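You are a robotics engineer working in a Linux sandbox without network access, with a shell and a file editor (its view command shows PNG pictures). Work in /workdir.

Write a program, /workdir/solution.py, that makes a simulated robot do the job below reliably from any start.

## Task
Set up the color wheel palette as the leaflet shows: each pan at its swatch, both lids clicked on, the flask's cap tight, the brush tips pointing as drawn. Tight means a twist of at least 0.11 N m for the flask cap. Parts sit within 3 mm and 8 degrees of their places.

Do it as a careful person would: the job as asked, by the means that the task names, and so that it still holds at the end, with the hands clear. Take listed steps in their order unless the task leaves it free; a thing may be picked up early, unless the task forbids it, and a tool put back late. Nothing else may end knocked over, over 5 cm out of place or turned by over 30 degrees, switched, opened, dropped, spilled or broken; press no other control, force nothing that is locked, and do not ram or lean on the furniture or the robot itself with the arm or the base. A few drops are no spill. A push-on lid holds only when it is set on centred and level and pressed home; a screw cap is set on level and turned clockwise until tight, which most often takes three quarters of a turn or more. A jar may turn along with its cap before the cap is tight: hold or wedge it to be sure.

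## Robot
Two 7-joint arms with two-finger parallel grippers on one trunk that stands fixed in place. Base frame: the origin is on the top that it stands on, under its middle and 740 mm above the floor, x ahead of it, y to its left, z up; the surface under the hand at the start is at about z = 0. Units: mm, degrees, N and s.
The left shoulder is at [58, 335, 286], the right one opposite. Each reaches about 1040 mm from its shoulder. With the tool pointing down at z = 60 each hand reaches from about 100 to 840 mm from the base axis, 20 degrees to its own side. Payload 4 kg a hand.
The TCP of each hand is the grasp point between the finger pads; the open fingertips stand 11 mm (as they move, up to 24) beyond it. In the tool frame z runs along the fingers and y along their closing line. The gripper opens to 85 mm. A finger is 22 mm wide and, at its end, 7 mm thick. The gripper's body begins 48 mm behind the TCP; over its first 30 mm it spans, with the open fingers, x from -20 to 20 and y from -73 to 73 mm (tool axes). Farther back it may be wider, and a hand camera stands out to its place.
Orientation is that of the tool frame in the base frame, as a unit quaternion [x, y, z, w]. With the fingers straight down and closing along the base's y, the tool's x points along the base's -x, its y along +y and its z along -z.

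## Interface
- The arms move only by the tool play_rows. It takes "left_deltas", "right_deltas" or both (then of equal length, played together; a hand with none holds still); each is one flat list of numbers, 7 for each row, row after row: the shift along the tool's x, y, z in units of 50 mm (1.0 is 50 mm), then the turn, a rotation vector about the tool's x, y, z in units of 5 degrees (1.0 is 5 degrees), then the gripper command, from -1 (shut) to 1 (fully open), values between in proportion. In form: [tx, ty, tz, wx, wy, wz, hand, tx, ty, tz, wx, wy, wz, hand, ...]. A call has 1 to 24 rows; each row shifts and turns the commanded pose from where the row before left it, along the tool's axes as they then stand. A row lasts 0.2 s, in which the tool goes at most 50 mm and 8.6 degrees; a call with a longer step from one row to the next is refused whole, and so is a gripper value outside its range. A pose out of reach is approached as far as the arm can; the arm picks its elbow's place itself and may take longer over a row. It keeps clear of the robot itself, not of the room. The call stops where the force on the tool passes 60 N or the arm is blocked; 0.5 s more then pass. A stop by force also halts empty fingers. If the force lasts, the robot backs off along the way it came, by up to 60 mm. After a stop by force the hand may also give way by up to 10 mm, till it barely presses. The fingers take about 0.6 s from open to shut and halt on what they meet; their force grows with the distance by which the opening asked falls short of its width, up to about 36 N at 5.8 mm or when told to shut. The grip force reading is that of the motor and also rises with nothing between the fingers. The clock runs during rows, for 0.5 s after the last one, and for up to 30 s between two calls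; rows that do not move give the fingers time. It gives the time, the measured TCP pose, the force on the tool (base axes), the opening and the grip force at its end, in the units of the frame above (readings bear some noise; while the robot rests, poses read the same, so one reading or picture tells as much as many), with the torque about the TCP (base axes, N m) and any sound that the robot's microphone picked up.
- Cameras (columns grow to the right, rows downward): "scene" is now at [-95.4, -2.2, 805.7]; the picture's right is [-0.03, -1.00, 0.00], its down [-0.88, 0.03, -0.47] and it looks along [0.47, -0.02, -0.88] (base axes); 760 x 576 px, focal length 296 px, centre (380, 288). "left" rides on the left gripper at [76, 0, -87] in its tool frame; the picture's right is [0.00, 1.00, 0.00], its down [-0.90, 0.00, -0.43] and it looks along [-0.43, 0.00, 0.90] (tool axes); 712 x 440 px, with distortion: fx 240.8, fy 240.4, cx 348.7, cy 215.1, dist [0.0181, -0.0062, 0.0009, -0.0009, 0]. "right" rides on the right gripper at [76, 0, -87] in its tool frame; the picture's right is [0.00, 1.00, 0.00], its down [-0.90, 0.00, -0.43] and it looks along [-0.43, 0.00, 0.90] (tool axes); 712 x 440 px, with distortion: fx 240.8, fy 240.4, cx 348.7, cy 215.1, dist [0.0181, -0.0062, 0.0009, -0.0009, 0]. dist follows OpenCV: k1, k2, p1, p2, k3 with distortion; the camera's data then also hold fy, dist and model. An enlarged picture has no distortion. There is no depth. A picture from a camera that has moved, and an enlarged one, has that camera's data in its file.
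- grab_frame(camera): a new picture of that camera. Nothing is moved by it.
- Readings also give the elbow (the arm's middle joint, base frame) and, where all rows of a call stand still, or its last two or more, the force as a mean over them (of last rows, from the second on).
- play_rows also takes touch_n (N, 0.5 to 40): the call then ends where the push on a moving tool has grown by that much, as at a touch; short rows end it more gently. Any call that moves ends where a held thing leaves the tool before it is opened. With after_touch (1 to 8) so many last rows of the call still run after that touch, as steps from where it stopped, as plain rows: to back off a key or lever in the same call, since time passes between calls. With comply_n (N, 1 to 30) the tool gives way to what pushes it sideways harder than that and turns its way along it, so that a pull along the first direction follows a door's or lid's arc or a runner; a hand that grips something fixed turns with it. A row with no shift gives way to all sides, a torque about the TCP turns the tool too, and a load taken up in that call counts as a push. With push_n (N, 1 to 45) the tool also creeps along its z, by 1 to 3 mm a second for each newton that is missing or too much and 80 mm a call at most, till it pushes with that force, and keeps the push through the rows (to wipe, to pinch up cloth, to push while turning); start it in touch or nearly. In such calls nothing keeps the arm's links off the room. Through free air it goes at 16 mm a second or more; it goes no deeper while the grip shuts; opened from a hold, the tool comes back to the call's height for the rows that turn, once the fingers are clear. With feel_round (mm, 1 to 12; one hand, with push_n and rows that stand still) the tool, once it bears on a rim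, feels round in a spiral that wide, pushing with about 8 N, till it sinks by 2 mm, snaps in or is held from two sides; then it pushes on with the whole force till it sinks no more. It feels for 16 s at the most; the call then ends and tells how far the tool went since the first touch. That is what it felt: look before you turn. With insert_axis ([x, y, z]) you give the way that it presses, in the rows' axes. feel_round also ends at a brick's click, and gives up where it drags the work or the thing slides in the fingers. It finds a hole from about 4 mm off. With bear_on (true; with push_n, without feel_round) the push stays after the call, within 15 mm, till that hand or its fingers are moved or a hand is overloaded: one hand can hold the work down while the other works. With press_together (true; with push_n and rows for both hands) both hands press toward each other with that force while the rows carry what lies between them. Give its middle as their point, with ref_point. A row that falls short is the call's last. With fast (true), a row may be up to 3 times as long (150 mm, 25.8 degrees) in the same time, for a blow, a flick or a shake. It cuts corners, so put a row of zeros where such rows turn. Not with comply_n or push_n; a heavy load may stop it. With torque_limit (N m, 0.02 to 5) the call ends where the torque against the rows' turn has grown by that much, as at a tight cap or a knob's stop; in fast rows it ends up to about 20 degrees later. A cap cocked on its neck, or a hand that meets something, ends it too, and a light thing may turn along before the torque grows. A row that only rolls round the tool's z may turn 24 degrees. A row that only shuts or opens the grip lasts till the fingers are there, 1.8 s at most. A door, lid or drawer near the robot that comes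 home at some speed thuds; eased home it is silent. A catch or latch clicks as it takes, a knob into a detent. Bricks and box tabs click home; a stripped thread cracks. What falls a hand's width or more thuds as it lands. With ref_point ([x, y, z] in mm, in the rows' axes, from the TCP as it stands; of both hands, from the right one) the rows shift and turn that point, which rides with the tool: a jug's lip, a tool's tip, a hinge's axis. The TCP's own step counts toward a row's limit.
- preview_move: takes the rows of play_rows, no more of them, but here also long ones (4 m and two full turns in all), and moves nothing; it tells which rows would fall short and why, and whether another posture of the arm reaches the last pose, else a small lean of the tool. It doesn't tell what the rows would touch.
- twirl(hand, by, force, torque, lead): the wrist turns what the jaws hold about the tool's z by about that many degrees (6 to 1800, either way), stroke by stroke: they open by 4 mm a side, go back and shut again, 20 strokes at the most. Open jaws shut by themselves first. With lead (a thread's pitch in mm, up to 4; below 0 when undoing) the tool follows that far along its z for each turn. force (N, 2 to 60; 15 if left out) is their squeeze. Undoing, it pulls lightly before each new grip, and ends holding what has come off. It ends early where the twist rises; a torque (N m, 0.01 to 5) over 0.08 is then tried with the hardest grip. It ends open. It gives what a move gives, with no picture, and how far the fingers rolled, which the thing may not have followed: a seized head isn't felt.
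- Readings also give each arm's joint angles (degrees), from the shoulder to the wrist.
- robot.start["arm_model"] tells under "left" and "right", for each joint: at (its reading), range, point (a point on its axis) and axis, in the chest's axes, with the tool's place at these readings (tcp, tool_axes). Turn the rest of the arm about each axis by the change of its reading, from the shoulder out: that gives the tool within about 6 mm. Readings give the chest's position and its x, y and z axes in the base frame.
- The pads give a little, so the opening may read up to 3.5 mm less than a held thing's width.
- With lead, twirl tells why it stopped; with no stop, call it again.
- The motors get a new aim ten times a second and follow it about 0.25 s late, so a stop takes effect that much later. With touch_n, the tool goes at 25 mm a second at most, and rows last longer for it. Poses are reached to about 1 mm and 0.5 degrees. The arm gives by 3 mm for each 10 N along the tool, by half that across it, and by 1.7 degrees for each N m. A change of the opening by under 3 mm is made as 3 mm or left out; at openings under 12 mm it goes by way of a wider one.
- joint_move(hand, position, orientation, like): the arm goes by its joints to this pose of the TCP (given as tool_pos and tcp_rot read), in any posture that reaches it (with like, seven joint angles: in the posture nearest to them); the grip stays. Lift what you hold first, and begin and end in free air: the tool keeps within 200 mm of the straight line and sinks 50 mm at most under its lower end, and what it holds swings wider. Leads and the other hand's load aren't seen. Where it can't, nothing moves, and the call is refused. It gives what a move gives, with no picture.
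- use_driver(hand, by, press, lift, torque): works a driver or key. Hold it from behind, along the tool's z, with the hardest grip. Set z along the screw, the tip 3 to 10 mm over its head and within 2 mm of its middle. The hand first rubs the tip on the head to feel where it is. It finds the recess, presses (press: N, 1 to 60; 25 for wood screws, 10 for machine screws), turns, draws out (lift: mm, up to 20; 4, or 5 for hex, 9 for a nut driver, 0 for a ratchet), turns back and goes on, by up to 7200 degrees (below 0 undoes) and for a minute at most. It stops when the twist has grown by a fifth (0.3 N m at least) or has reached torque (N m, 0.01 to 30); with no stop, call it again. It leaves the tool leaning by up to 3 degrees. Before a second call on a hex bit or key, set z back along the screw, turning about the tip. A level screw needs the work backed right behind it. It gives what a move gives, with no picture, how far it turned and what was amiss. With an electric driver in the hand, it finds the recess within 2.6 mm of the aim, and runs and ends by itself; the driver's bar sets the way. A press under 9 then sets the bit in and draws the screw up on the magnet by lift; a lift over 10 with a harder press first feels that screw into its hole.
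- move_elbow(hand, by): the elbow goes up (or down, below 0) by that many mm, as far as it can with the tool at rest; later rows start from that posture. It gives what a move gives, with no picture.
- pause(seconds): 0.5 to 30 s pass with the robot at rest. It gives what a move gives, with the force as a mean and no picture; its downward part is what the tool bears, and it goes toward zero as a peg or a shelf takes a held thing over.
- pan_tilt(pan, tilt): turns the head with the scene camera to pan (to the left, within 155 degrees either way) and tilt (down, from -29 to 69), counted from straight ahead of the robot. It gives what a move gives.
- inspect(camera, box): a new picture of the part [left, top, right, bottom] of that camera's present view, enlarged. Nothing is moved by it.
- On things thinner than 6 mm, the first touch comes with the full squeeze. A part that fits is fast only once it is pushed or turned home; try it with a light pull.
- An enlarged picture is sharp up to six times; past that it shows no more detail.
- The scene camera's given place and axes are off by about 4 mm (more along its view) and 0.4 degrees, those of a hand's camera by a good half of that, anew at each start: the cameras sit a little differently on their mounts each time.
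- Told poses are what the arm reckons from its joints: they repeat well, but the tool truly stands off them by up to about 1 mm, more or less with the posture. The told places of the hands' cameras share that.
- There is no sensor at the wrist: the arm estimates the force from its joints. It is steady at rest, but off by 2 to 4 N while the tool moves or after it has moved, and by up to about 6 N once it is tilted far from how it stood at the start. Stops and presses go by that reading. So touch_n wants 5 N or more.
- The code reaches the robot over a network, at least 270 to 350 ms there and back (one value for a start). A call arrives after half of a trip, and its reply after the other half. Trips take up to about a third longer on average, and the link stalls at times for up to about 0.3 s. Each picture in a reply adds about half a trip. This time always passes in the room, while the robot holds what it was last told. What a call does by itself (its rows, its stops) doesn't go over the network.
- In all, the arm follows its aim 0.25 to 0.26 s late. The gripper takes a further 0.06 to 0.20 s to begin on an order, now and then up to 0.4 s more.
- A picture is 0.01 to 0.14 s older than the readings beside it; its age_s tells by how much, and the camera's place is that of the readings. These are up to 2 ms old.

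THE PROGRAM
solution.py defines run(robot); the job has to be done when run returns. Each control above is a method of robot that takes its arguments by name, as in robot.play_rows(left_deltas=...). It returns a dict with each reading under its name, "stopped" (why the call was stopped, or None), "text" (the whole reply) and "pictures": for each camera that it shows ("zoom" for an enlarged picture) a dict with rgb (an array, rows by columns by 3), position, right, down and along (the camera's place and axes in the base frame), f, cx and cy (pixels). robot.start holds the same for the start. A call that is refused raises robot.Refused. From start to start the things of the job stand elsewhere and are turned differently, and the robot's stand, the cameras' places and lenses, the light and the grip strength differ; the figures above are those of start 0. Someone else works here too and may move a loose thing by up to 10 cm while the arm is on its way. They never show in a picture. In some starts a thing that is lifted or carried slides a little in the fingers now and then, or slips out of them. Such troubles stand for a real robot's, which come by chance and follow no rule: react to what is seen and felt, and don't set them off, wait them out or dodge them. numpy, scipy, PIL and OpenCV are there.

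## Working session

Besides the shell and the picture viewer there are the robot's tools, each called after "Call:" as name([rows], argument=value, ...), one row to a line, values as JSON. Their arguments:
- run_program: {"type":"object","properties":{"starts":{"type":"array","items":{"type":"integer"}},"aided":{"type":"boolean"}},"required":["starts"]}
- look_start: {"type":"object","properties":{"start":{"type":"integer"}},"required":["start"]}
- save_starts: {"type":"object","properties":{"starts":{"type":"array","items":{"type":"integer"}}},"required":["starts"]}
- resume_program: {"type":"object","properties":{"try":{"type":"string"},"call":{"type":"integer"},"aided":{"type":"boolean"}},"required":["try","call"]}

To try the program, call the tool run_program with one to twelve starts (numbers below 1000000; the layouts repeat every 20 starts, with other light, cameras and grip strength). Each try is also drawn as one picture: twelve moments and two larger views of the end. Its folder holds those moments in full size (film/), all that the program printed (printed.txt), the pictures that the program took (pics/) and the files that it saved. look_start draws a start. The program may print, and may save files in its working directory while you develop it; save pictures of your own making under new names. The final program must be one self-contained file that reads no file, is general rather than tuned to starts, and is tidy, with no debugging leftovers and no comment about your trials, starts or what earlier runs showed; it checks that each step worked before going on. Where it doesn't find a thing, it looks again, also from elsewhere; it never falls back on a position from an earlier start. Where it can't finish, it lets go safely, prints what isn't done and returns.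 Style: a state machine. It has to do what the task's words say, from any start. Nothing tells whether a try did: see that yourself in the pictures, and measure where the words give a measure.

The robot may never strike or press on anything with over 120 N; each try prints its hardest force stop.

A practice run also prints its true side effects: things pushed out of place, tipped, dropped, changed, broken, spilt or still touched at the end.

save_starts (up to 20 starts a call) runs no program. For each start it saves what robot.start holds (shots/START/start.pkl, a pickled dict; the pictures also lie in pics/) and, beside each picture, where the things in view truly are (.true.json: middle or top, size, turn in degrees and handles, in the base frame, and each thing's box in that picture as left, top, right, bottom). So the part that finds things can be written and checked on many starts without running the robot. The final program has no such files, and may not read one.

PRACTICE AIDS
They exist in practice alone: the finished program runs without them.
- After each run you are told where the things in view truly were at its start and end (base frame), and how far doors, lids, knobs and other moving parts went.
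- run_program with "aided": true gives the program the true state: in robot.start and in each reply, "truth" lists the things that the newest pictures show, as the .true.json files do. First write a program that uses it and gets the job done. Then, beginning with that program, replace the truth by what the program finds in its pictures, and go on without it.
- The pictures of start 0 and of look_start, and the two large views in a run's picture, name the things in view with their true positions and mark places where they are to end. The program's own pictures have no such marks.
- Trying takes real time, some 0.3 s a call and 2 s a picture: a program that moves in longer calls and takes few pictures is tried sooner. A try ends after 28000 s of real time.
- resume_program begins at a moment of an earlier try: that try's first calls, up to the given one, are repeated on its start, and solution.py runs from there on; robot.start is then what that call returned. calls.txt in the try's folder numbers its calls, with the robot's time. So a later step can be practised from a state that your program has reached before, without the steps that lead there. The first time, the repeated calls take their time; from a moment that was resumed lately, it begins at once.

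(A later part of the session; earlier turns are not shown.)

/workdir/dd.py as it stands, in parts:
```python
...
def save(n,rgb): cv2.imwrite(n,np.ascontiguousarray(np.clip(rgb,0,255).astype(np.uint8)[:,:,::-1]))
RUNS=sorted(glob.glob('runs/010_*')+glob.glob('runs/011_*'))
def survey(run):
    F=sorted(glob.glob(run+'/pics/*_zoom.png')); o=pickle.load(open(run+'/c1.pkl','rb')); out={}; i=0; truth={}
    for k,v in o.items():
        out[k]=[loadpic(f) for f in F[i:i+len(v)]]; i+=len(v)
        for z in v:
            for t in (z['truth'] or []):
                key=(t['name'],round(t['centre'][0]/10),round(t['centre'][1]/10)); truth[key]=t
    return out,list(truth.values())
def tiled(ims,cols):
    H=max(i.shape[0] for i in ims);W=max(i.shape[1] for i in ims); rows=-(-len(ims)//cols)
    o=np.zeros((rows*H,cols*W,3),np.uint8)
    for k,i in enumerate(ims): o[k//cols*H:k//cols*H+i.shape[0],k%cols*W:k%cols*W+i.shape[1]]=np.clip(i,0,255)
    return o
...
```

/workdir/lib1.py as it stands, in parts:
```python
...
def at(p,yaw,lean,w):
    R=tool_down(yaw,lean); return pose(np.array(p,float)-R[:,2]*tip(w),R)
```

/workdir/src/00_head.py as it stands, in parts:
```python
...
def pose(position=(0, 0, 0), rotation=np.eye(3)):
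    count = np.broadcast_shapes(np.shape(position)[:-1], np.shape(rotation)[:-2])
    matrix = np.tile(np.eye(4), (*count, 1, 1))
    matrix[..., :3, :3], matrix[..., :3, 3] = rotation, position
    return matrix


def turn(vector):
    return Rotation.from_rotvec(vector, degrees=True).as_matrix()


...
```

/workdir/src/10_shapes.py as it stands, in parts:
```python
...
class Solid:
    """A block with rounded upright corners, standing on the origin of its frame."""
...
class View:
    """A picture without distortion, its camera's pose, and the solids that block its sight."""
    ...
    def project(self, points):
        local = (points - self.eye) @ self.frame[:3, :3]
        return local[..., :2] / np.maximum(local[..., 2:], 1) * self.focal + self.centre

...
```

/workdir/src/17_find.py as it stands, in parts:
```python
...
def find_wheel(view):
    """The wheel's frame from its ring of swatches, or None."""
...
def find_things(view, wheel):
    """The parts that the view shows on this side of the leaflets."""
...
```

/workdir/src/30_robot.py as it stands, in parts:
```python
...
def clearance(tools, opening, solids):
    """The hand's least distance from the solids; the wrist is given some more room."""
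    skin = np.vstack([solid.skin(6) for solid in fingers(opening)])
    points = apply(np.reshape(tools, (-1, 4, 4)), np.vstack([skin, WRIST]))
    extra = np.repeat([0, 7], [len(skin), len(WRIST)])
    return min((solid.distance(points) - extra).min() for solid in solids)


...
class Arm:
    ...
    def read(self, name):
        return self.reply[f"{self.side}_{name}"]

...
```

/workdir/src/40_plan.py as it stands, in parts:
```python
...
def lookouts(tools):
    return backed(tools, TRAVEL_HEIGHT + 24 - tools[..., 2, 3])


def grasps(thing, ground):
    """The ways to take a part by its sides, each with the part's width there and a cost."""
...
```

```bash
cd /workdir; cat src/20_chain.py src/30_robot.py src/40_plan.py; cat p1.py
```

```text
# ------------------------------------------------------------------ kinematics

class Chain:
    """An arm's seven joints; its methods work on many postures at once."""

    def __init__(self, model, chest):
        self.limits = np.array(model["range"], float)
        self.points = apply(chest, model["point"])
        self.axes = unit(np.array(model["axis"]) @ chest[:3, :3].T)
        tool_axes = Rotation.from_matrix(np.transpose(model["tool_axes"])).as_matrix()
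        self.tool = chest @ pose(model["tcp"], tool_axes)
        tools, points, axes = self.forward(-np.array([model["at"]]))
        self.tool, self.points, self.axes = tools[0], points[0], axes[0]
        self.shoulder = self.points[1]

    def forward(self, postures):
        """The tool's pose, and a point and the direction of each joint's axis."""
        count = len(postures)
        rotation, origin = np.tile(np.eye(3), (count, 1, 1)), np.zeros((count, 3))
        points, axes = np.empty((count, 7, 3)), np.empty((count, 7, 3))
        for joint, angle in enumerate(np.radians(postures).T[:, :, None, None]):
            cross = np.cross(np.eye(3), self.axes[joint])
            points[:, joint] = rotation @ self.points[joint] + origin
            axes[:, joint] = rotation @ self.axes[joint]
            rotation = rotation @ (np.eye(3) + np.sin(angle) * cross
                                   + (1 - np.cos(angle)) * cross @ cross)
            origin = points[:, joint] - rotation @ self.points[joint]
        return pose(origin, rotation) @ self.tool, points, axes

    def follow(self, postures, goals, rounds=2):
        """The least joint motion toward the goals, as the arm makes it, and what is missed."""
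        for _ in range(rounds):
            tools, points, axes = self.forward(postures)
            twist = goals[:, :3, :3] @ np.swapaxes(tools[:, :3, :3], 1, 2)
            error = np.hstack([(goals[:, :3, 3] - tools[:, :3, 3]) / 300,
                               (twist[:, [2, 0, 1], [1, 2, 0]] - twist[:, [1, 2, 0], [2, 0, 1]]) / 2])
            effect = np.concatenate([np.cross(axes, tools[:, None, :3, 3] - points) / 300, axes], 2)
            square = np.swapaxes(effect, 1, 2) @ effect + 1e-5 * np.eye(6)
            step = (effect @ np.linalg.solve(square, error[..., None]))[..., 0]
            postures = postures + np.clip(np.degrees(step), -25, 25)
        return postures, norm(error, axis=1) * 300

    def reach(self, goals, swivels):
        """Elbow-up postures for the goals, with the upper arm rolled by the swivels."""
        wrists = apply(goals, [apply(inv(self.tool), self.points[5])])[:, 0]
        toward = wrists - self.shoulder
        postures = np.zeros((len(goals), 7))
        bearing = np.degrees(np.arctan2(toward[:, 1], toward[:, 0])) * np.sign(self.axes[0, 2])
        postures[:, 0], postures[:, 1] = bearing + 0.7 * swivels, 25
        postures[:, 2], postures[:, 3] = swivels, 110
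        free = [0, 1, 3]
        for _ in range(8):
            _, points, axes = self.forward(postures)
            effect = np.cross(axes[:, free], points[:, [5]] - points[:, free])
            square = np.swapaxes(effect, 1, 2) @ effect + np.eye(3)
            step = (effect @ np.linalg.solve(square, (wrists - points[:, 5])[..., None]))[..., 0]
            postures[:, free] += np.clip(np.degrees(step), -25, 25)
        forearm = self.forward(postures)[0][:, :3, :3] @ self.tool[:3, :3].T
        rest = np.swapaxes(forearm, 1, 2) @ goals[:, :3, :3] @ self.tool[:3, :3].T
        angles = np.degrees(np.stack([np.arctan2(rest[:, 1, 2], rest[:, 0, 2]),
                                      np.arccos(np.clip(rest[:, 2, 2], -1, 1)),
                                      np.arctan2(rest[:, 2, 1], -rest[:, 2, 0])], 1))
        postures[:, 4:] = angles * np.sign(self.axes[[4, 5, 6], [2, 1, 2]])
        postures, missed = self.follow(postures, goals)
        return wrapped(postures), missed

    def slack(self, postures):
        """Degrees left to the nearest joint limit or to a stretched-out wrist."""
        room = np.minimum(postures - self.limits[:, 0], self.limits[:, 1] - postures)
        room[:, 3] *= 3
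        return np.minimum(room.min(1), 1.5 * np.abs(postures[:, 5]) - 8)


# ------------------------------------------------------------------ the robot

class Setback(Exception):
    """A move or a check did not work out."""


def tip_reach(opening):
    """How far the fingertips stand beyond the TCP."""
    return float(np.interp(opening, [20, 32, 44, 60, 85], [24, 23.2, 21.8, 18.5, 10.7]))


def fingers(opening):
    tip, half = tip_reach(opening), opening / 2
    return [block((-x, x), (side * (half + inner), side * (half + outer)), (tip - top, tip - bottom))
            for x, inner, outer, bottom, top in ((11, 0, 7, 0, 38), (11, 3, 14, 7, 38), (14, 0, 34, 36, 72))
            for side in (-1, 1)]


PALM = block((-20, 20), (-73, 73), (-78, -48))
WRIST = np.vstack([solid.skin(18) for solid in (
    PALM, post(0, 0, 40, (-140, -78)), block((60, 96), (-16, 16), (-115, -80)),
    block((-57, -28), (-25, 25), (-130, -86)), block((-46, 72), (-46, 46), (-165, -140)),
    post(0, 0, 48, (-300, -165)))])
TRUNK = [post(0, 0, 60, (0, 80)), block((0, 80), (-32, 32), (0, 80)), post(0, 0, 35, (0, 800)),
         post(60, 333, 48, (0, 340)), post(60, -333, 48, (0, 340))]
SWIVELS = (-55, -30, -80)
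TRAVEL_HEIGHT = 140.0    # of the fingertips; a move by the joints may sink 50 under it


def clearance(tools, opening, solids):
    """The hand's least distance from the solids; the wrist is given some more room."""
    skin = np.vstack([solid.skin(6) for solid in fingers(opening)])
    points = apply(np.reshape(tools, (-1, 4, 4)), np.vstack([skin, WRIST]))
    extra = np.repeat([0, 7], [len(skin), len(WRIST)])
    return min((solid.distance(points) - extra).min() for solid in solids)


class Camera:
    """Takes enlarged pictures, alone or joined to one view."""

    def __init__(self, robot, name):
        self.robot, self.name, self.mount = robot, name, np.eye(4)
        self.whole = View([robot.start["pictures"][name]])

    def look(self, frame, points, tiles=(1, 1), blinds=()):
        """A view of the points, for which the camera stands at frame."""
        self.whole.frame = frame
        size, tiles = self.whole.size, np.array(tiles)
        pixels = np.clip(self.whole.project(points), 0, size)
        stride = 0.96 * (tiles - 1) + 1
        tile = size * min(max(1 / 6, *(np.ptp(pixels, axis=0) / stride / size)), *(1 / stride))
        corner = np.clip((pixels.min(0) + pixels.max(0) - tile * stride) / 2, 0, size - tile * stride)
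        pictures = []
        for index in itertools.product(*map(range, tiles)):
            low = corner + 0.96 * tile * index
            box = [*np.floor(low), *np.minimum(np.floor(low) + np.round(tile), size)]
            pictures.append(self.robot.inspect(camera=self.name, box=list(map(int, box)))["pictures"]["zoom"])
        return View(pictures, self.mount, blinds)


def around(place, radius):
    return place + radius * spokes(range(0, 360, 30))


class Arm:
    """An arm with its hand and camera. It keeps the commanded pose, on which rows build."""

    def __init__(self, robot, side):
        self.robot, self.side, self.sign, self.reply = robot, side, 1 if side == "left" else -1, robot.start
        chest = pose(robot.start["chest position"], np.transpose(robot.start["chest axes"]))
        self.chain = Chain(robot.start["arm_model"][side], chest)
        self.camera = Camera(robot, side)
        self.lens = inv(self.tool) @ self.camera.whole.told
        self.aim, self.opening, self.holds = self.tool, 85.0, None
        self.home = pose([350, self.sign * 500, 280], tool_down(self.sign * 30))

    def read(self, name):
        return self.reply[f"{self.side}_{name}"]

    @property
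    def tool(self):
        return pose(self.read("tool_pos"), Rotation.from_quat(self.read("tcp_rot")).as_matrix())

    @property
    def tip(self):
        return apply(self.tool, UP * tip_reach(self.read("width")))

    def look(self, points, tiles=(1, 1)):
        blinds = [solid.at(self.tool) for solid in (*fingers(self.read("width")), PALM)]
        return self.camera.look(self.tool @ self.lens, points, tiles, blinds)

    def play(self, frames, **options):
        """Moves through the poses; tells whether a touch ended it."""
        self.heard = ""
        for first in range(0, len(frames), 24):
            chunk = frames[first:first + 24]
            steps = inv([self.aim, *chunk[:-1]]) @ chunk
            rows = np.column_stack([steps[:, :3, 3] / 50, turn_of(steps[:, :3, :3]) / 5,
                                    np.full(len(chunk), self.opening / 42.5 - 1)])
            self.reply = self.robot.play_rows(**{f"{self.side}_deltas": rows.ravel().tolist()}, **options)
            self.heard += str(self.reply.get("heard") or "")
            stopped, short = self.reply["stopped"], "out of reach" in self.reply["text"]
            self.aim = self.tool if stopped or short else chunk[-1]
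            if self.holds and self.read("width") < self.holds - 5:
                self.holds = None
                raise Setback("it slipped out of the fingers")
            if stopped and "as much as was asked" in stopped:
                return True
            if stopped or short:
                raise Setback(stopped or "a pose is out of reach")
        return False

    def line(self, *goals, step=25.0, spin=0.0, **options):
        """Moves straight from goal to goal, turning by about spin on the way to the last."""
        frames = [self.aim]
        for goal in goals:
            twist = spin if goal is goals[-1] else 0.0
            angle = np.hypot(twist, angle_between(frames[-1], goal))
            count = int(max(norm(goal[:3, 3] - frames[-1][:3, 3]) / step, angle / 7)) + 1
            frames.extend(between(frames[-1], goal, np.arange(1, count + 1) / count, twist))
        return self.play(np.array(frames[1:]), **options)

    def true_to(self, goal):
        """The pose to command for the goal, given how the tool now stands off its command."""
        return shifted(goal, (self.aim - self.tool)[:3, 3] * (1, 1, 0))

    def grip(self, opening):
        self.opening, self.holds = float(np.clip(opening, 0, 85)), None
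        self.play(self.aim[None])

    def rise(self, height=TRAVEL_HEIGHT):
        if self.tip[2] < height - 3:
            self.line(shifted(self.aim, UP * (height - self.tip[2])), step=35)

    def travel(self, goals, solids, postures=None):
        """Goes by the joints to the handiest of the goals that it can reach on a clear way."""
        self.rise()
        goals = np.reshape(goals, (-1, 4, 4))
        if postures is None:
            postures, missed = self.chain.reach(np.repeat(goals, len(SWIVELS), 0), np.tile(SWIVELS, len(goals)))
            postures = postures[missed < 1]
        for _ in range(2):
            now = np.array(self.read("joint angles"))
            slack = self.chain.slack(postures)
            cost = np.abs(postures - now).max(1) + 8 * np.maximum(25 - slack, 0)
            for posture in postures[[index for index in np.argsort(cost)[:6] if slack[index] > 1]]:
                way = self.chain.forward(np.linspace(now, posture, 14))[0]
                if clearance(way[1:], self.read("width"), solids) > 5 and self.swing(way[-1], posture):
                    return
            self.line(shifted(self.aim, UP * max(300 - self.aim[2, 3], 40)), step=35)
        raise Setback("there is no clear way for the arm")

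    def swing(self, goal, posture):
        try:
            self.reply = self.robot.joint_move(hand=self.side, position=goal[:3, 3].tolist(), like=posture.tolist(),
                                               orientation=Rotation.from_matrix(goal[:3, :3]).as_quat().tolist())
        except self.robot.Refused:
            return False
        self.aim = self.tool
        if self.reply["stopped"]:
            raise Setback(self.reply["stopped"])
        return True

    def park(self, solids):
        if norm(self.tool[:3, 3] - self.home[:3, 3]) > 20:
            self.travel(self.home, solids)


# ------------------------------------------------------------------ planning a move

@dataclass
class Plan:
    arm: Arm
    grasp: np.ndarray      # the tool in the part's frame
    width: float           # of the part, between the pads
    opening: float         # of the fingers on their way to it
    posture: np.ndarray    # of the arm where it looks at the part
    twist: np.ndarray      # the part in its seat's frame
    spin: float            # the turn about the vertical on the way there
    detour: float          # the share of the way that is gone before it turns


def backed(tools, height):
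    """The tool drawn back along its own axis by the given height."""
    return shifted(tools, tools[..., :3, 2] / tools[..., 2:3, 2] * np.asarray(height)[..., None])


def lookouts(tools):
    return backed(tools, TRAVEL_HEIGHT + 24 - tools[..., 2, 3])


def grasps(thing, ground):
    """The ways to take a part by its sides, each with the part's width there and a cost."""
    kind, size = thing.kind, thing.kind.body.size
    lowest = ground if kind is BRUSH else apply(thing.frame, kind.body.skin(6))[:, 2].min()
    found = []
    for yaw, lean in itertools.product(range(0, 360, 180 if kind is BRUSH else 90 if kind.period else 20),
                                       (0, 10, 20, 30, 40, -10, -20)):
        width, axes = size[0 if yaw % 180 == 90 else 1], tool_down(yaw, lean)
        corners = grid((-11, 11), (-width / 2 - 12, width / 2 + 12), [0]) @ axes.T
        height = max(kind.hold, (lowest + 1.3 - apply(thing.frame, corners)[:, 2].min()) / thing.frame[2, 2])
        if kind is not BRUSH:
            height = max(height, 1.3 - corners[:, 2].min())
        if height < (4 if kind is BRUSH else size[2] - 2):
            cost = abs(lean) * (3 if kind in (CAP, BRUSH) else 0.8) + 12 * (width > size[1]) + 2 * (height - kind.hold)
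            found.append((pose(UP * height - axes[:, 2] * tip_reach(width), axes), width, cost))
    return [np.array(column) for column in zip(*found)]


def carry_way(starts, ends, spins, detours, share):
    """The tool when that share of the way is gone; its lean changes evenly, its yaw after the detour."""
    rest = turn_of(np.swapaxes(starts[..., :3, :3], -1, -2) @ yawed(-spins) @ ends[..., :3, :3])
    turned = np.clip((share - detours) / (1 - detours), 0, 1)
    gone = np.asarray(np.minimum(share / (1 - detours), 1))[..., None]
    return pose(starts[..., :3, 3] + gone * (ends - starts)[..., :3, 3],
                yawed(spins * turned) @ starts[..., :3, :3] @ turn(gone * rest))


def plan_move(arms, thing, seat, ground, height, solids, shunned):
    """The easiest way to bring the thing to its seat, with its foot carried at the height."""
    kind = thing.kind
    holds, widths, hold_costs = grasps(thing, ground)
    twists = pose(rotation=yawed(np.arange(0, 360, kind.period or 30)))
    options = []
    for arm in arms:
        if arm.sign * thing.frame[1, 3] < -220:
            continue
        chain = arm.chain
        hold, swivel = np.indices((len(holds), len(SWIVELS))).reshape(2, -1)
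        picks = thing.frame @ holds[hold]
        postures, missed = chain.reach(picks, np.take(SWIVELS, swivel))
        looking, missed_there = chain.follow(postures, lookouts(picks), 5)
        slack = np.minimum(chain.slack(postures), chain.slack(looking))
        good = np.flatnonzero((np.maximum(missed, missed_there) < 1) & (slack > 4))
        pick, twist, laps, detour = grid(good, range(len(twists)), range(4))[:, [0, 1, 2, 2]].astype(int).T
        places = seat @ twists[twist] @ holds[hold[pick]]
        spins = wrapped(yaw_of(places @ inv(picks[pick])))
        spins, detours = spins - 360 * np.sign(spins) * (laps % 2), 0.5 * (detour // 2)
        useful = np.abs(spins) < (270 if kind.period else 130)
        pick, twist, places, spins, detours = (each[useful] for each in (pick, twist, places, spins, detours))
        if not len(pick):
            continue
        starts = shifted(picks[pick], UP * (height - thing.frame[2, 3]))
        ends = shifted(places, UP * (height - seat[2, 3]))
        moving, slack = postures[pick], slack[pick]
        for goals in (*(carry_way(starts, ends, spins, detours, share) for share in np.linspace(0, 1, 13)), places):
            moving, missed = chain.follow(moving, goals, 3)
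            slack = np.minimum(slack, np.where(missed < 3, chain.slack(moving), -1))
        costs = (hold_costs[hold[pick]] + 1.5 * np.maximum(22 - slack, 0) + 0.04 * np.abs(spins) + 6 * detours
                 + 0.02 * np.abs(looking[pick] - arm.read("joint angles")).max(1) + 2 * (swivel[pick] > 0)
                 + 20 * (arm.sign * (thing.frame[1, 3] - seat[1, 3]) < 0))
        for other, tool in shunned:
            costs += 40 * (other is arm) * (angle_between(picks[pick], tool) < 25)
        options += [(costs[n], Plan(arm, holds[hold[pick[n]]], widths[hold[pick[n]]], 0, looking[pick[n]],
                                    twists[twist[n]], spins[n], detours[n]), starts[n], ends[n])
                    for n in np.flatnonzero(slack > 4)]
    return roomiest(sorted(options, key=lambda option: option[0]), thing, seat, solids)


def roomiest(options, thing, seat, solids):
    """Of the options in the order of their cost, the best when the room for the hand counts too."""
    known = {}

    def room(tool, opening):
        key = (np.round(tool, 2) + 0).tobytes(), opening
        if key not in known:
            known[key] = clearance(tool, opening, solids)
        return known[key]

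    best, least = None, np.inf
    for cost, plan, start, end in options:
        if cost >= least:
            break
        pick, place = thing.frame @ plan.grasp, seat @ plan.twist @ plan.grasp
        plan.opening = plan.width + (14 if room(pick, plan.width + 14) > 3 else 8)
        rooms = np.array([room(pick, plan.opening), room(place, plan.width + 7), room(lookouts(pick), plan.opening)])
        cost += 6 * np.maximum(4 - rooms, 0).sum()
        if cost < least and rooms.min() > 0.3:
            way = [carry_way(start, end, plan.spin, plan.detour, share) for share in np.linspace(0, 1, 7)]
            if clearance(way, plan.width, solids) > 0.3:
                best, least = plan, cost
    return best
from dd import *
import time,sys
for f in ('00_head','10_shapes','15_kit','17_find','20_chain','30_robot','40_plan'): exec(open(f'src/{f}.py').read())
class R: pass
for r in RUNS[int(sys.argv[1])::2]:
    n=int(r[-2:])%20; rb=R(); rb.start=pickle.load(open(f'shots/{n}/start.pkl','rb')); arms=[Arm(rb,s) for s in ('left','right')]
    o,t=survey(r); v=View(o['scene']); W=find_wheel(v); F=find_things(v,W)
    for k in ('left2','right2'):
        if k in o: F+=[x for x in find_things(View(o[k]),W) if not any(norm(x.middle-y.middle)<25 for y in F)]
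    fixed=TRUNK+[BOARD.at(W),Solid(W@pose([LEAFLET_FOOT+10,0,-WHEEL_TOP],turn([0,28,0])),(20,1400,310))]
    placed=[]; out=''; t0=time.time()
    for st in leaflet():
        c=[x for x in F if x.kind is st.kind and x.unlike[st.tint]<.45 and x.unlike[st.tint]<=x.oddness+.01]
        seat=W@(st.under.seat@st.seat if st.under else st.seat)
        if not c: out+=' [%s missing]'%st.name; continue
        th=c[0]; F.remove(th)
        p=plan_move(arms,th,seat,6,max(50,seat[2,3]+20,75*(st.kind is not PAN)),fixed+placed+[x.solid for x in F],[])
        placed.append(st.kind.body.at(seat))
        if p is None: out+=' [%s NONE %s]'%(st.name,th.frame[:3,3].round()); continue
        lean=np.degrees(np.arcsin(p.grasp[2,0]))
        if abs(lean)>1 or p.width==32 or p.opening-p.width<10 or p.detour or (p.arm.side=='left')!=(st.kind is PAN): out+=' %s%s:%s l%.0f w%.0f/%.0f s%.0f%s;'%(st.name[:5],th.frame[:2,3].astype(int),p.arm.side[0],lean,p.width,p.opening,p.spin,'d'*int(p.detour*2))
    print(r[-2:],len(F),'%.0fs'%(time.time()-t0),out,flush=True)
```

```bash
cd /workdir; cat lib1.py; cat e6.py; cat dd.py; cat d3.py; ls runs; ls v | head -80
```

```text
import time,pickle
class B:
    def __init__(s,robot,h):
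        s.r=robot;s.h=h;s.last=robot.start;s.g=1.0
        s.C=Chain(robot.start['arm_model'][h],pose(robot.start['chest position'],np.transpose(robot.start['chest axes']))) if 'arm_model' in robot.start else None
        s.out=[]
    @property
    def T(s): return pose(s.last[s.h+'_tool_pos'],Rotation.from_quat(s.last[s.h+'_tcp_rot']).as_matrix())
    def log(s,tag):
        L=s.last;h=s.h
        extra=[l for l in L['text'].split('\n') if not l.startswith(('left_','right_','chest','head','clock')) and 'joints allow' not in l]
        print(tag,L[h+'_tool_pos'],'F',L[h+'_contact_force'],'M',L[h+'_moment'],'w',L[h+'_width'],L[h+'_grasp_force'],'t',L['clock'],extra,[k for k in L if 'sound' in k or 'hear' in k])
    def jm(s,T,sw=-55):
        q,m=s.C.reach(T[None],np.array([sw]))
        s.last=s.r.joint_move(hand=s.h,position=T[:3,3].tolist(),orientation=Rotation.from_matrix(T[:3,:3]).as_quat().tolist(),like=q[0].tolist()); s.log('jm')
    def go(s,T,step=30,spin=None,tag='go',**k):
        A=s.T; n=int(max(1,np.linalg.norm(T[:3,3]-A[:3,3])/step,(abs(spin) if spin else np.linalg.norm(turn_of(A[:3,:3].T@T[:3,:3])))/7))+1
        F=between(A,T,np.linspace(0,1,n+1),spin); rows=[]
        for a,b in zip(F,F[1:]):
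            d=np.linalg.inv(a)@b; rows.append(list(d[:3,3]/50)+list(turn_of(d[:3,:3])/5)+[s.g])
        for i in range(0,len(rows),24):
            s.last=s.r.play_rows(**{s.h+'_deltas':np.ravel(rows[i:i+24]).tolist()},**k); s.log(tag)
            if s.last['stopped']: break
    def up(s,d,**k): s.go(shifted(s.T,[0,0,d]),**k)
    def still(s,n=2,tag='still',**k):
        s.last=s.r.play_rows(**{s.h+'_deltas':[0,0,0,0,0,0,s.g]*n},**k); s.log(tag)
    def op(s,w): s.g=w/42.5-1; s.still(1,'grip')
    def snap(s,box=(250,190,450,314)):
        z=s.r.inspect(camera=s.h,box=list(box))['pictures']['zoom']; z['T']=s.T; z['w']=s.last[s.h+'_width']; s.out.append(z)
def tip(w): return float(np.interp(w,[0,20,32,44,60,85],[23.9,24,23.2,21.8,18.5,10.7]))
def at(p,yaw,lean,w):
    R=tool_down(yaw,lean); return pose(np.array(p,float)-R[:,2]*tip(w),R)
def run(robot):
    l=B(robot,'left'); l.go(pose([350,500,280],tool_down(30)))
    b=B(robot,'right')
    b.go(pose([380,-200,220],tool_down(0)))
    def pick(p,yaw,lean,w,o):
        T=at(p,yaw,lean,w); b.jm(pose([T[0,3],T[1,3],160],T[:3,:3])); b.op(o); b.go(shifted(T,[0,0,30])); b.go(T,step=4,touch_n=8); b.snap(); b.op(0); b.snap()
    def over(p,yaw,lean,w,lift,spin=None):
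        T=at(p,yaw,lean,w); A=b.T
        b.go(pose([A[0,3],A[1,3],T[2,3]+lift],A[:3,:3]),step=15); b.go(shifted(T,[0,0,lift]),spin=spin)
        b.go(shifted(T,[0,0,lift])-0*T); b.snap(); b.go(shifted(T,[0,0,12])); b.go(shifted(T,[0,0,12])); return T
    print('CUP'); pick([240.4,-219.7,6+14],32,15,36,52)
    T=over([341,-21.8,22.6+14],-90,15,36,45); b.up(-16,step=2,touch_n=7); b.snap(); b.op(46); b.up(110); b.snap((250,80,450,204))
    print('LID'); pick([314,-219.2,6+1.5],-40,0,42,56)
    T=over([341,-21.8,46.6+1.5],-90,0,42,30); b.up(-22,step=1.5,touch_n=6); b.snap()
    for f in (10,16,24,32,40): b.still(4,'push%d'%f,push_n=f)
    b.snap(); b.op(52); b.up(90); b.snap((250,80,450,204))
    print('FLASK'); pick([383.8,-219.3,6+27],-87,0,38,54)
    T=over([341,24.6,22.6+27],-90,0,38,40); b.up(-16,step=2,touch_n=7); b.snap(); b.op(48); b.up(90); b.snap((250,80,450,204))
    print('CAP'); pick([374.7,-319.9,6+2],-90,0,26,42)
    T=over([341,24.6,75.6+2],-90,0,26,25); b.up(-24,step=1.5,touch_n=5); b.snap()
    b.last=robot.twirl(hand='right',by=720,force=15,torque=0.2,lead=3); b.log('twirl'); b.snap()
    b.g=b.last['right_width']/42.5-1
    b.up(70); b.snap((250,80,450,204))
    print('BRUSH'); pick([485.4,-233.8,23-7],-90,0,10,22)
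    T=over([310.5,-146.9,35-7],0,0,10,30); b.up(-22,step=2,touch_n=6); b.snap(); b.op(18); b.up(100); b.snap((150,40,550,287))
    b.go(pose([350,-450,250],tool_down(-30)))
    robot.inspect(camera='scene',box=[315,235,445,333])
    pickle.dump(b.out,open('geo.pkl','wb'))
"""dev: load the survey collections"""
import glob,json,pickle,cv2,numpy as np,os
np.set_printoptions(precision=2,suppress=True,linewidth=170)
def loadpic(png):
    d=json.load(open(png[:-4]+'.json')); d['rgb']=cv2.imread(png)[:,:,::-1].copy(); return d
def save(n,rgb): cv2.imwrite(n,np.ascontiguousarray(np.clip(rgb,0,255).astype(np.uint8)[:,:,::-1]))
RUNS=sorted(glob.glob('runs/010_*')+glob.glob('runs/011_*'))
def survey(run):
    F=sorted(glob.glob(run+'/pics/*_zoom.png')); o=pickle.load(open(run+'/c1.pkl','rb')); out={}; i=0; truth={}
    for k,v in o.items():
        out[k]=[loadpic(f) for f in F[i:i+len(v)]]; i+=len(v)
        for z in v:
            for t in (z['truth'] or []):
                key=(t['name'],round(t['centre'][0]/10),round(t['centre'][1]/10)); truth[key]=t
    return out,list(truth.values())
def tiled(ims,cols):
    H=max(i.shape[0] for i in ims);W=max(i.shape[1] for i in ims); rows=-(-len(ims)//cols)
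    o=np.zeros((rows*H,cols*W,3),np.uint8)
    for k,i in enumerate(ims): o[k//cols*H:k//cols*H+i.shape[0],k%cols*W:k%cols*W+i.shape[1]]=np.clip(i,0,255)
    return o
def mosaic(ps):
    f=ps[0]['f']; x0=min(-p['cx'] for p in ps); y0=min(-p['cy'] for p in ps)
    x1=max(p['rgb'].shape[1]-p['cx'] for p in ps); y1=max(p['rgb'].shape[0]-p['cy'] for p in ps)
    o=np.zeros((int(y1-y0),int(x1-x0),3),np.uint8)
    for p in ps: cv2.warpAffine(p['rgb'],np.float32([[1,0,-p['cx']-x0],[0,1,-p['cy']-y0]]),o.shape[1::-1],o,borderMode=cv2.BORDER_TRANSPARENT)
    return dict(ps[0],rgb=o,cx=-x0,cy=-y0)
from dd import *
import sys
for f in ('00_head','10_shapes','15_kit','17_find'): exec(open(f'src/{f}.py').read())
def draw(v,things,sc=1):
    im=v.rgb.copy()
    for t in things:
        P,_,_,sh=v.visible(t.kind.model,t.frame)
        for u in v.project(P[sh]): cv2.circle(im,tuple(np.round(u*16).astype(int)),10,(255,0,255),-1,cv2.LINE_AA,4)
        cv2.putText(im,'%s %.2f %.2f'%(t.kind.name,t.agreement,t.oddness),tuple((v.project(t.frame[:3,3])+[-40,48]).astype(int)),0,.45,(255,255,0),1)
    return im
if __name__=='__main__':
  ims=[]
  for a in sys.argv[1:]:
    r=[x for x in RUNS if x.endswith(a)][0]; o,t=survey(r); v=View(o['scene']); W=find_wheel(v); F=find_things(v,W)
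    u=v.project(W[:3,3]+[-20,-330,0]).astype(int); ims.append(draw(v,F)[max(u[1]-230,0):u[1]+270,u[0]-200:u[0]+200])
  save('v/a.png',tiled(ims,4))
002_start0
003_start5
004_start0
005_start0
006_start0
007_start0
008_start0
009_start0
010_start20
010_start21
010_start22
010_start23
010_start24
010_start25
010_start26
010_start27
010_start28
010_start29
011_start30
011_start31
011_start32
011_start33
011_start34
011_start35
011_start36
011_start37
011_start38
011_start39
011_start45
011_start47
a.png
c.png
scenes0.png
scenes1.png
scenes2.png
scenes3.png
scenes4.png
```

View /workdir/start0/pics/000_scene.png

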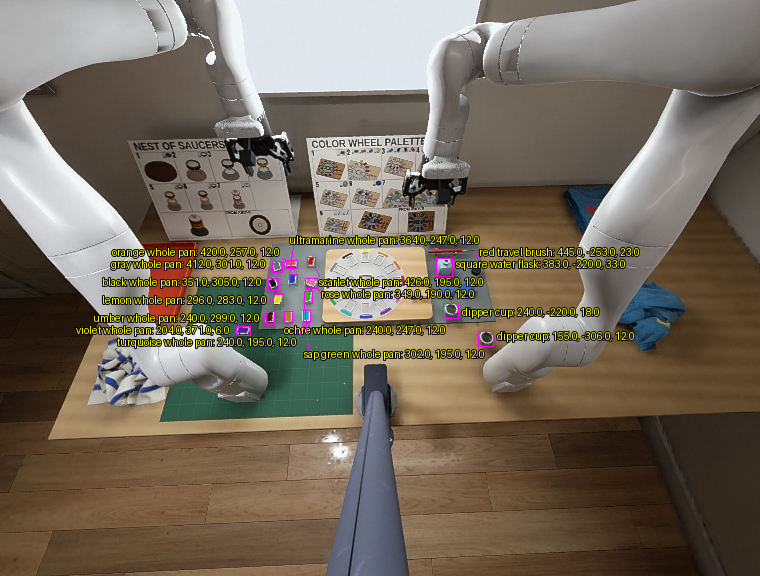

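```bash
cd /workdir; cat c1.py; cat > q1.py <<'E'
from dd import *
for f in ('00_head','10_shapes','15_kit','17_find'): exec(open(f'src/{f}.py').read())
o,t=survey(RUNS[0]); print(o.keys())
v=View(o['scene']); print(v.size); save('v/a.png',v.rgb)
E
python q1.py; ls runs/002_start0 runs/002_start0/pics runs/004_start0/pics | head -80
```

```text
import pickle
def run(robot):
    out={}
    def keep(tag,r):
        z=r['pictures']['zoom']; z['truth']=r.get('truth'); out.setdefault(tag,[]).append({k:v for k,v in z.items() if k!='rgb'})
    l=B(robot,'left'); b=B(robot,'right')
    l.log=lambda t:None; b.log=lambda t:None
    l.jm(pose([350,500,280],tool_down(30))); b.jm(pose([350,-500,280],tool_down(-30)))
    robot.pan_tilt(pan=0,tilt=62)
    for top in (205,305):
        for left in (150,295,440):
            keep('scene',robot.inspect(camera='scene',box=[left,top,left+152,top+115]))
    for a,s in ((l,1),(b,-1)):
        a.jm(pose([330,s*330,280],tool_down(0)))
        for top in (0,135):
            for left in (120,350):
                keep(a.h,robot.inspect(camera=a.h,box=[left,top,left+237,top+147]))
        a.jm(pose([190,s*520,280],tool_down(s*55)))
        for top in (0,135):
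            for left in (120,350):
                keep(a.h+'2',robot.inspect(camera=a.h,box=[left,top,left+237,top+147]))
        if s>0: l.jm(pose([350,500,280],tool_down(30)))
    pickle.dump(out,open('c1.pkl','wb'))
dict_keys(['scene', 'left', 'right'])
[2210 1076]
runs/002_start0:
calls.txt
film
film.png
pics
printed.txt
solution.py

runs/002_start0/pics:
000_left.json
000_left.png
000_right.json
000_right.png
000_scene.json
000_scene.png
003_scene.json
003_scene.png
004_zoom.json
004_zoom.png
005_zoom.json
005_zoom.png
006_zoom.json
006_zoom.png
007_zoom.json
007_zoom.png
008_zoom.json
008_zoom.png
009_zoom.json
009_zoom.png
010_zoom.json
010_zoom.png
011_zoom.json
011_zoom.png
014_zoom.json
014_zoom.png
016_zoom.json
016_zoom.png

runs/004_start0/pics:
000_left.json
000_left.png
000_right.json
000_right.png
000_scene.json
000_scene.png
005_zoom.json
005_zoom.png
008_zoom.json
008_zoom.png
012_zoom.json
012_zoom.png
015_zoom.json
015_zoom.png
019_zoom.json
019_zoom.png
023_zoom.json
023_zoom.png
027_zoom.json
027_zoom.png
030_zoom.json
030_zoom.png
034_zoom.json
034_zoom.png
038_zoom.json
038_zoom.png
041_zoom.json
041_zoom.png
045_zoom.json
045_zoom.png
049_zoom.json
049_zoom.png
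052_zoom.json
052_zoom.png
056_zoom.json
056_zoom.png
060_zoom.json
060_zoom.png
064_zoom.json
064_zoom.png
067_zoom.json
```

View /workdir/v/a.png

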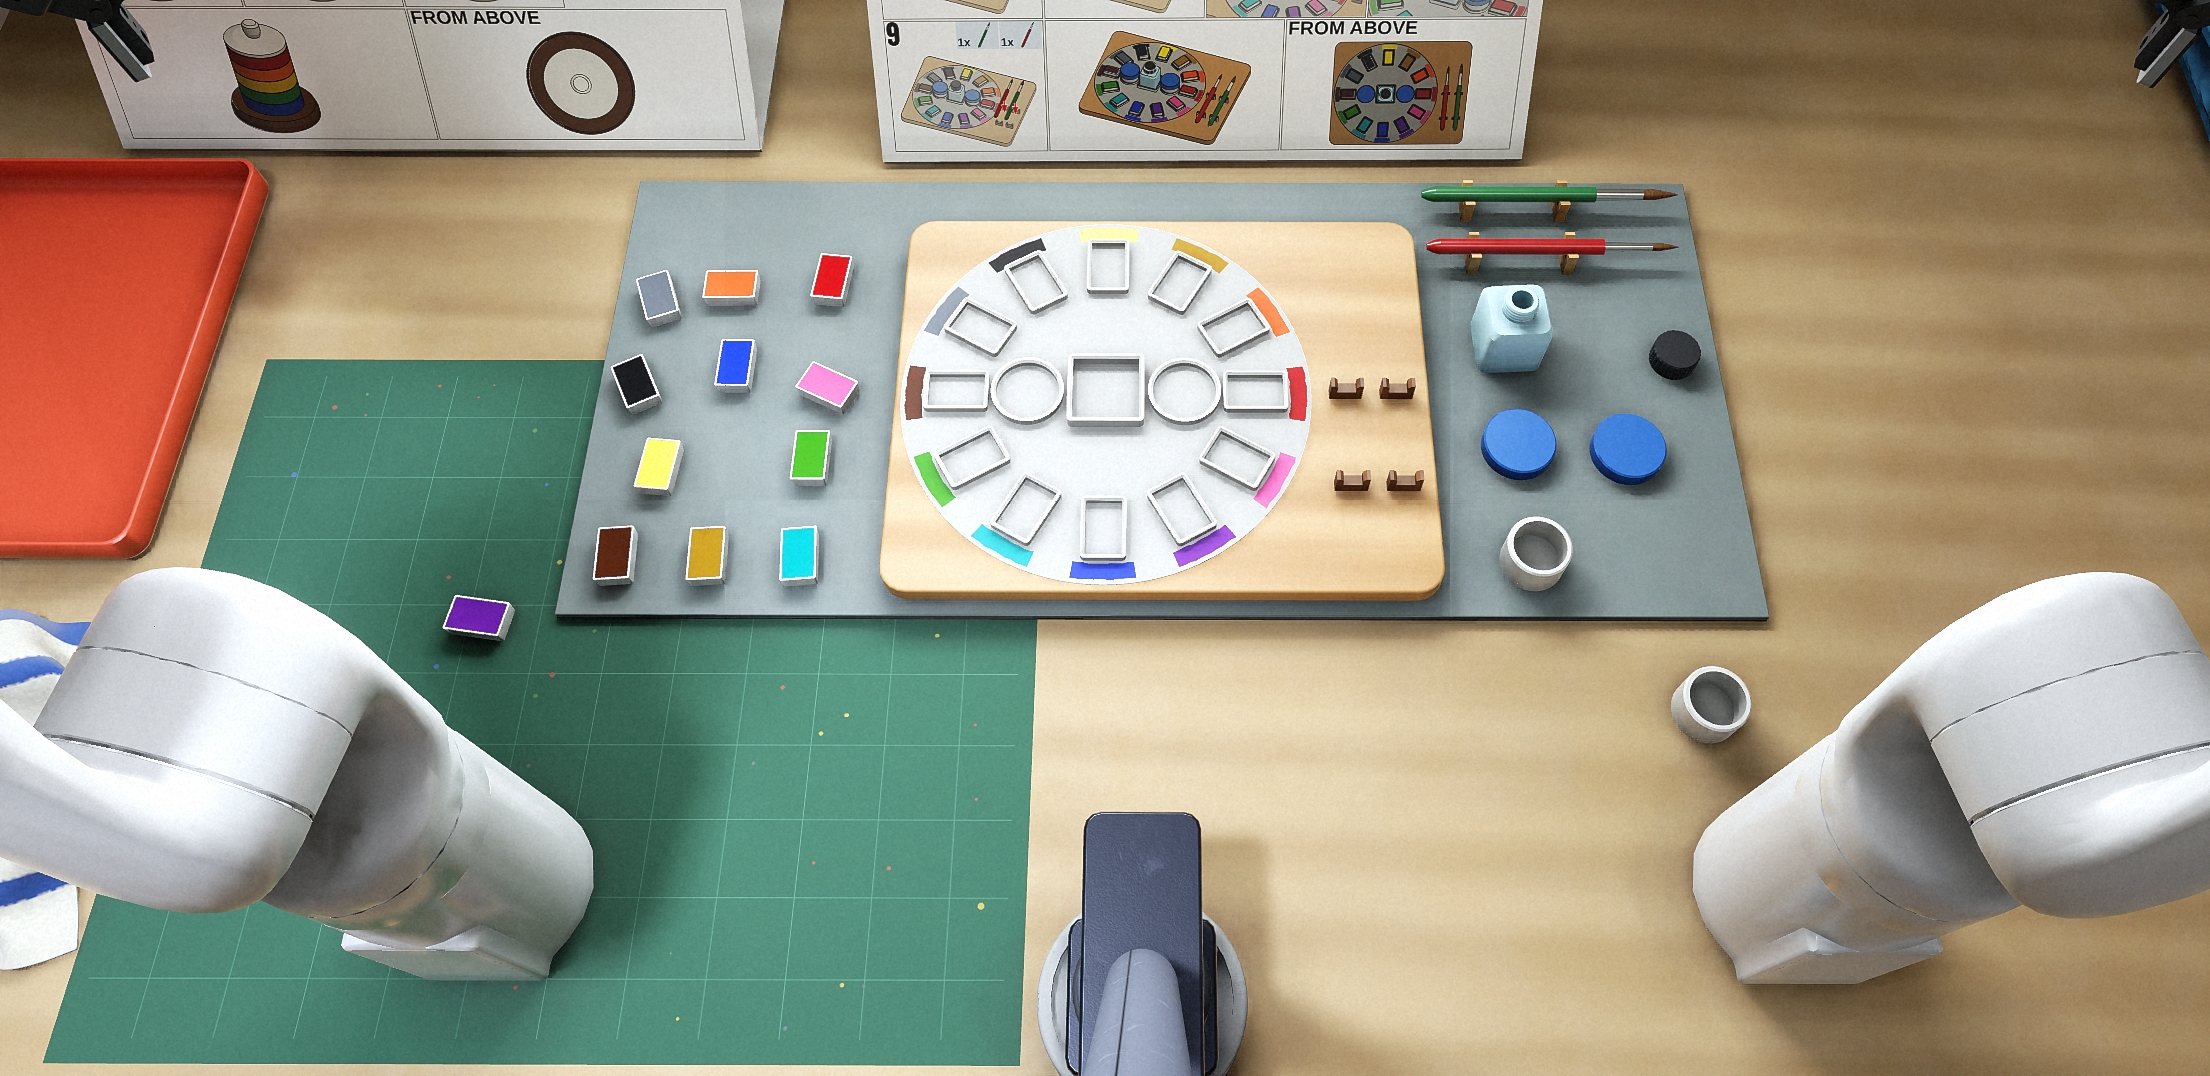

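```bash
cd /workdir; cat > q1.py <<'E'
from dd import *
for f in ('00_head','10_shapes','15_kit','17_find','20_chain','30_robot','40_plan'): exec(open(f'src/{f}.py').read())
ims=[]
for r in RUNS[:20]:
    o,t=survey(r); v=View(o['scene']); W=find_wheel(v)
    u=v.project(W[:3,3]+[230,-200,40]).astype(int)
    y0=max(u[1]-110,0); ims.append(v.rgb[y0:y0+330,u[0]-200:u[0]+270])
save('v/a.png',tiled(ims,5))
class R: pass
r=RUNS[0]; rb=R(); rb.start=pickle.load(open(f'shots/0/start.pkl','rb')); arms=[Arm(rb,s) for s in ('left','right')]
o,t=survey(r); v=View(o['scene']); W=find_wheel(v); F=find_things(v,W)
fixed=TRUNK+[BOARD.at(W),Solid(W@pose([LEAFLET_FOOT+10,0,-WHEEL_TOP],turn([0,28,0])),(20,1400,310))]
th=[x for x in F if x.kind is BRUSH and x.unlike['green brush']<.4][0]
print(th.frame)
H,w,c=grasps(th,6)
for h,cc in zip(H,c):
    T=th.frame@h
    print(cc,T[:3,2].round(2),T[:3,0].round(2),[round(clearance(T,24,[s]),1) for s in fixed[-1:]], round(clearance(lookouts(T),24,fixed[-1:]),1), round(clearance(T,24,[x.solid for x in F if x is not th]),1))
E
python q1.py
```

```text
[[   0.01    1.     -0.    486.24]
 [  -1.      0.01   -0.   -231.2 ]
 [  -0.      0.      1.     10.3 ]
 [   0.      0.      0.      1.  ]]
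2.0362397935774936 [ 0.  0. -1.] [-0.01  1.    0.  ] [np.float64(-3.6)] 58.8 8.4
35.856013249685745 [-0.    0.18 -0.98] [-0.01  0.98  0.18] [np.float64(-4.9)] 56.6 8.4
69.55875191710032 [-0.    0.34 -0.94] [-0.01  0.94  0.34] [np.float64(-7.0)] 53.8 8.5
103.03194995508804 [-0.    0.5  -0.87] [-0.01  0.87  0.5 ] [np.float64(-7.0)] 50.4 8.5
35.792946574018416 [ 0.   -0.17 -0.99] [-0.01  0.99 -0.17] [np.float64(-4.5)] 57.3 8.4
69.49857439558832 [ 0.   -0.34 -0.94] [-0.01  0.94 -0.34] [np.float64(-6.6)] 54.9 8.4
2.036239793577497 [ 0.  0. -1.] [ 0.01 -1.   -0.  ] [np.float64(-3.6)] 58.8 8.4
35.79294657401842 [ 0.   -0.17 -0.99] [ 0.01 -0.99  0.17] [np.float64(-4.5)] 57.3 8.4
69.49857439558832 [ 0.   -0.34 -0.94] [ 0.01 -0.94  0.34] [np.float64(-6.6)] 54.9 8.4
102.9764900512712 [ 0.   -0.5  -0.87] [ 0.01 -0.87  0.5 ] [np.float64(-7.0)] 52.0 8.3
35.856013249685745 [-0.    0.18 -0.98] [ 0.01 -0.98 -0.18] [np.float64(-4.9)] 56.6 8.4
69.55875191710032 [-0.    0.34 -0.94] [ 0.01 -0.94 -0.34] [np.float64(-7.0)] 53.8 8.5
```

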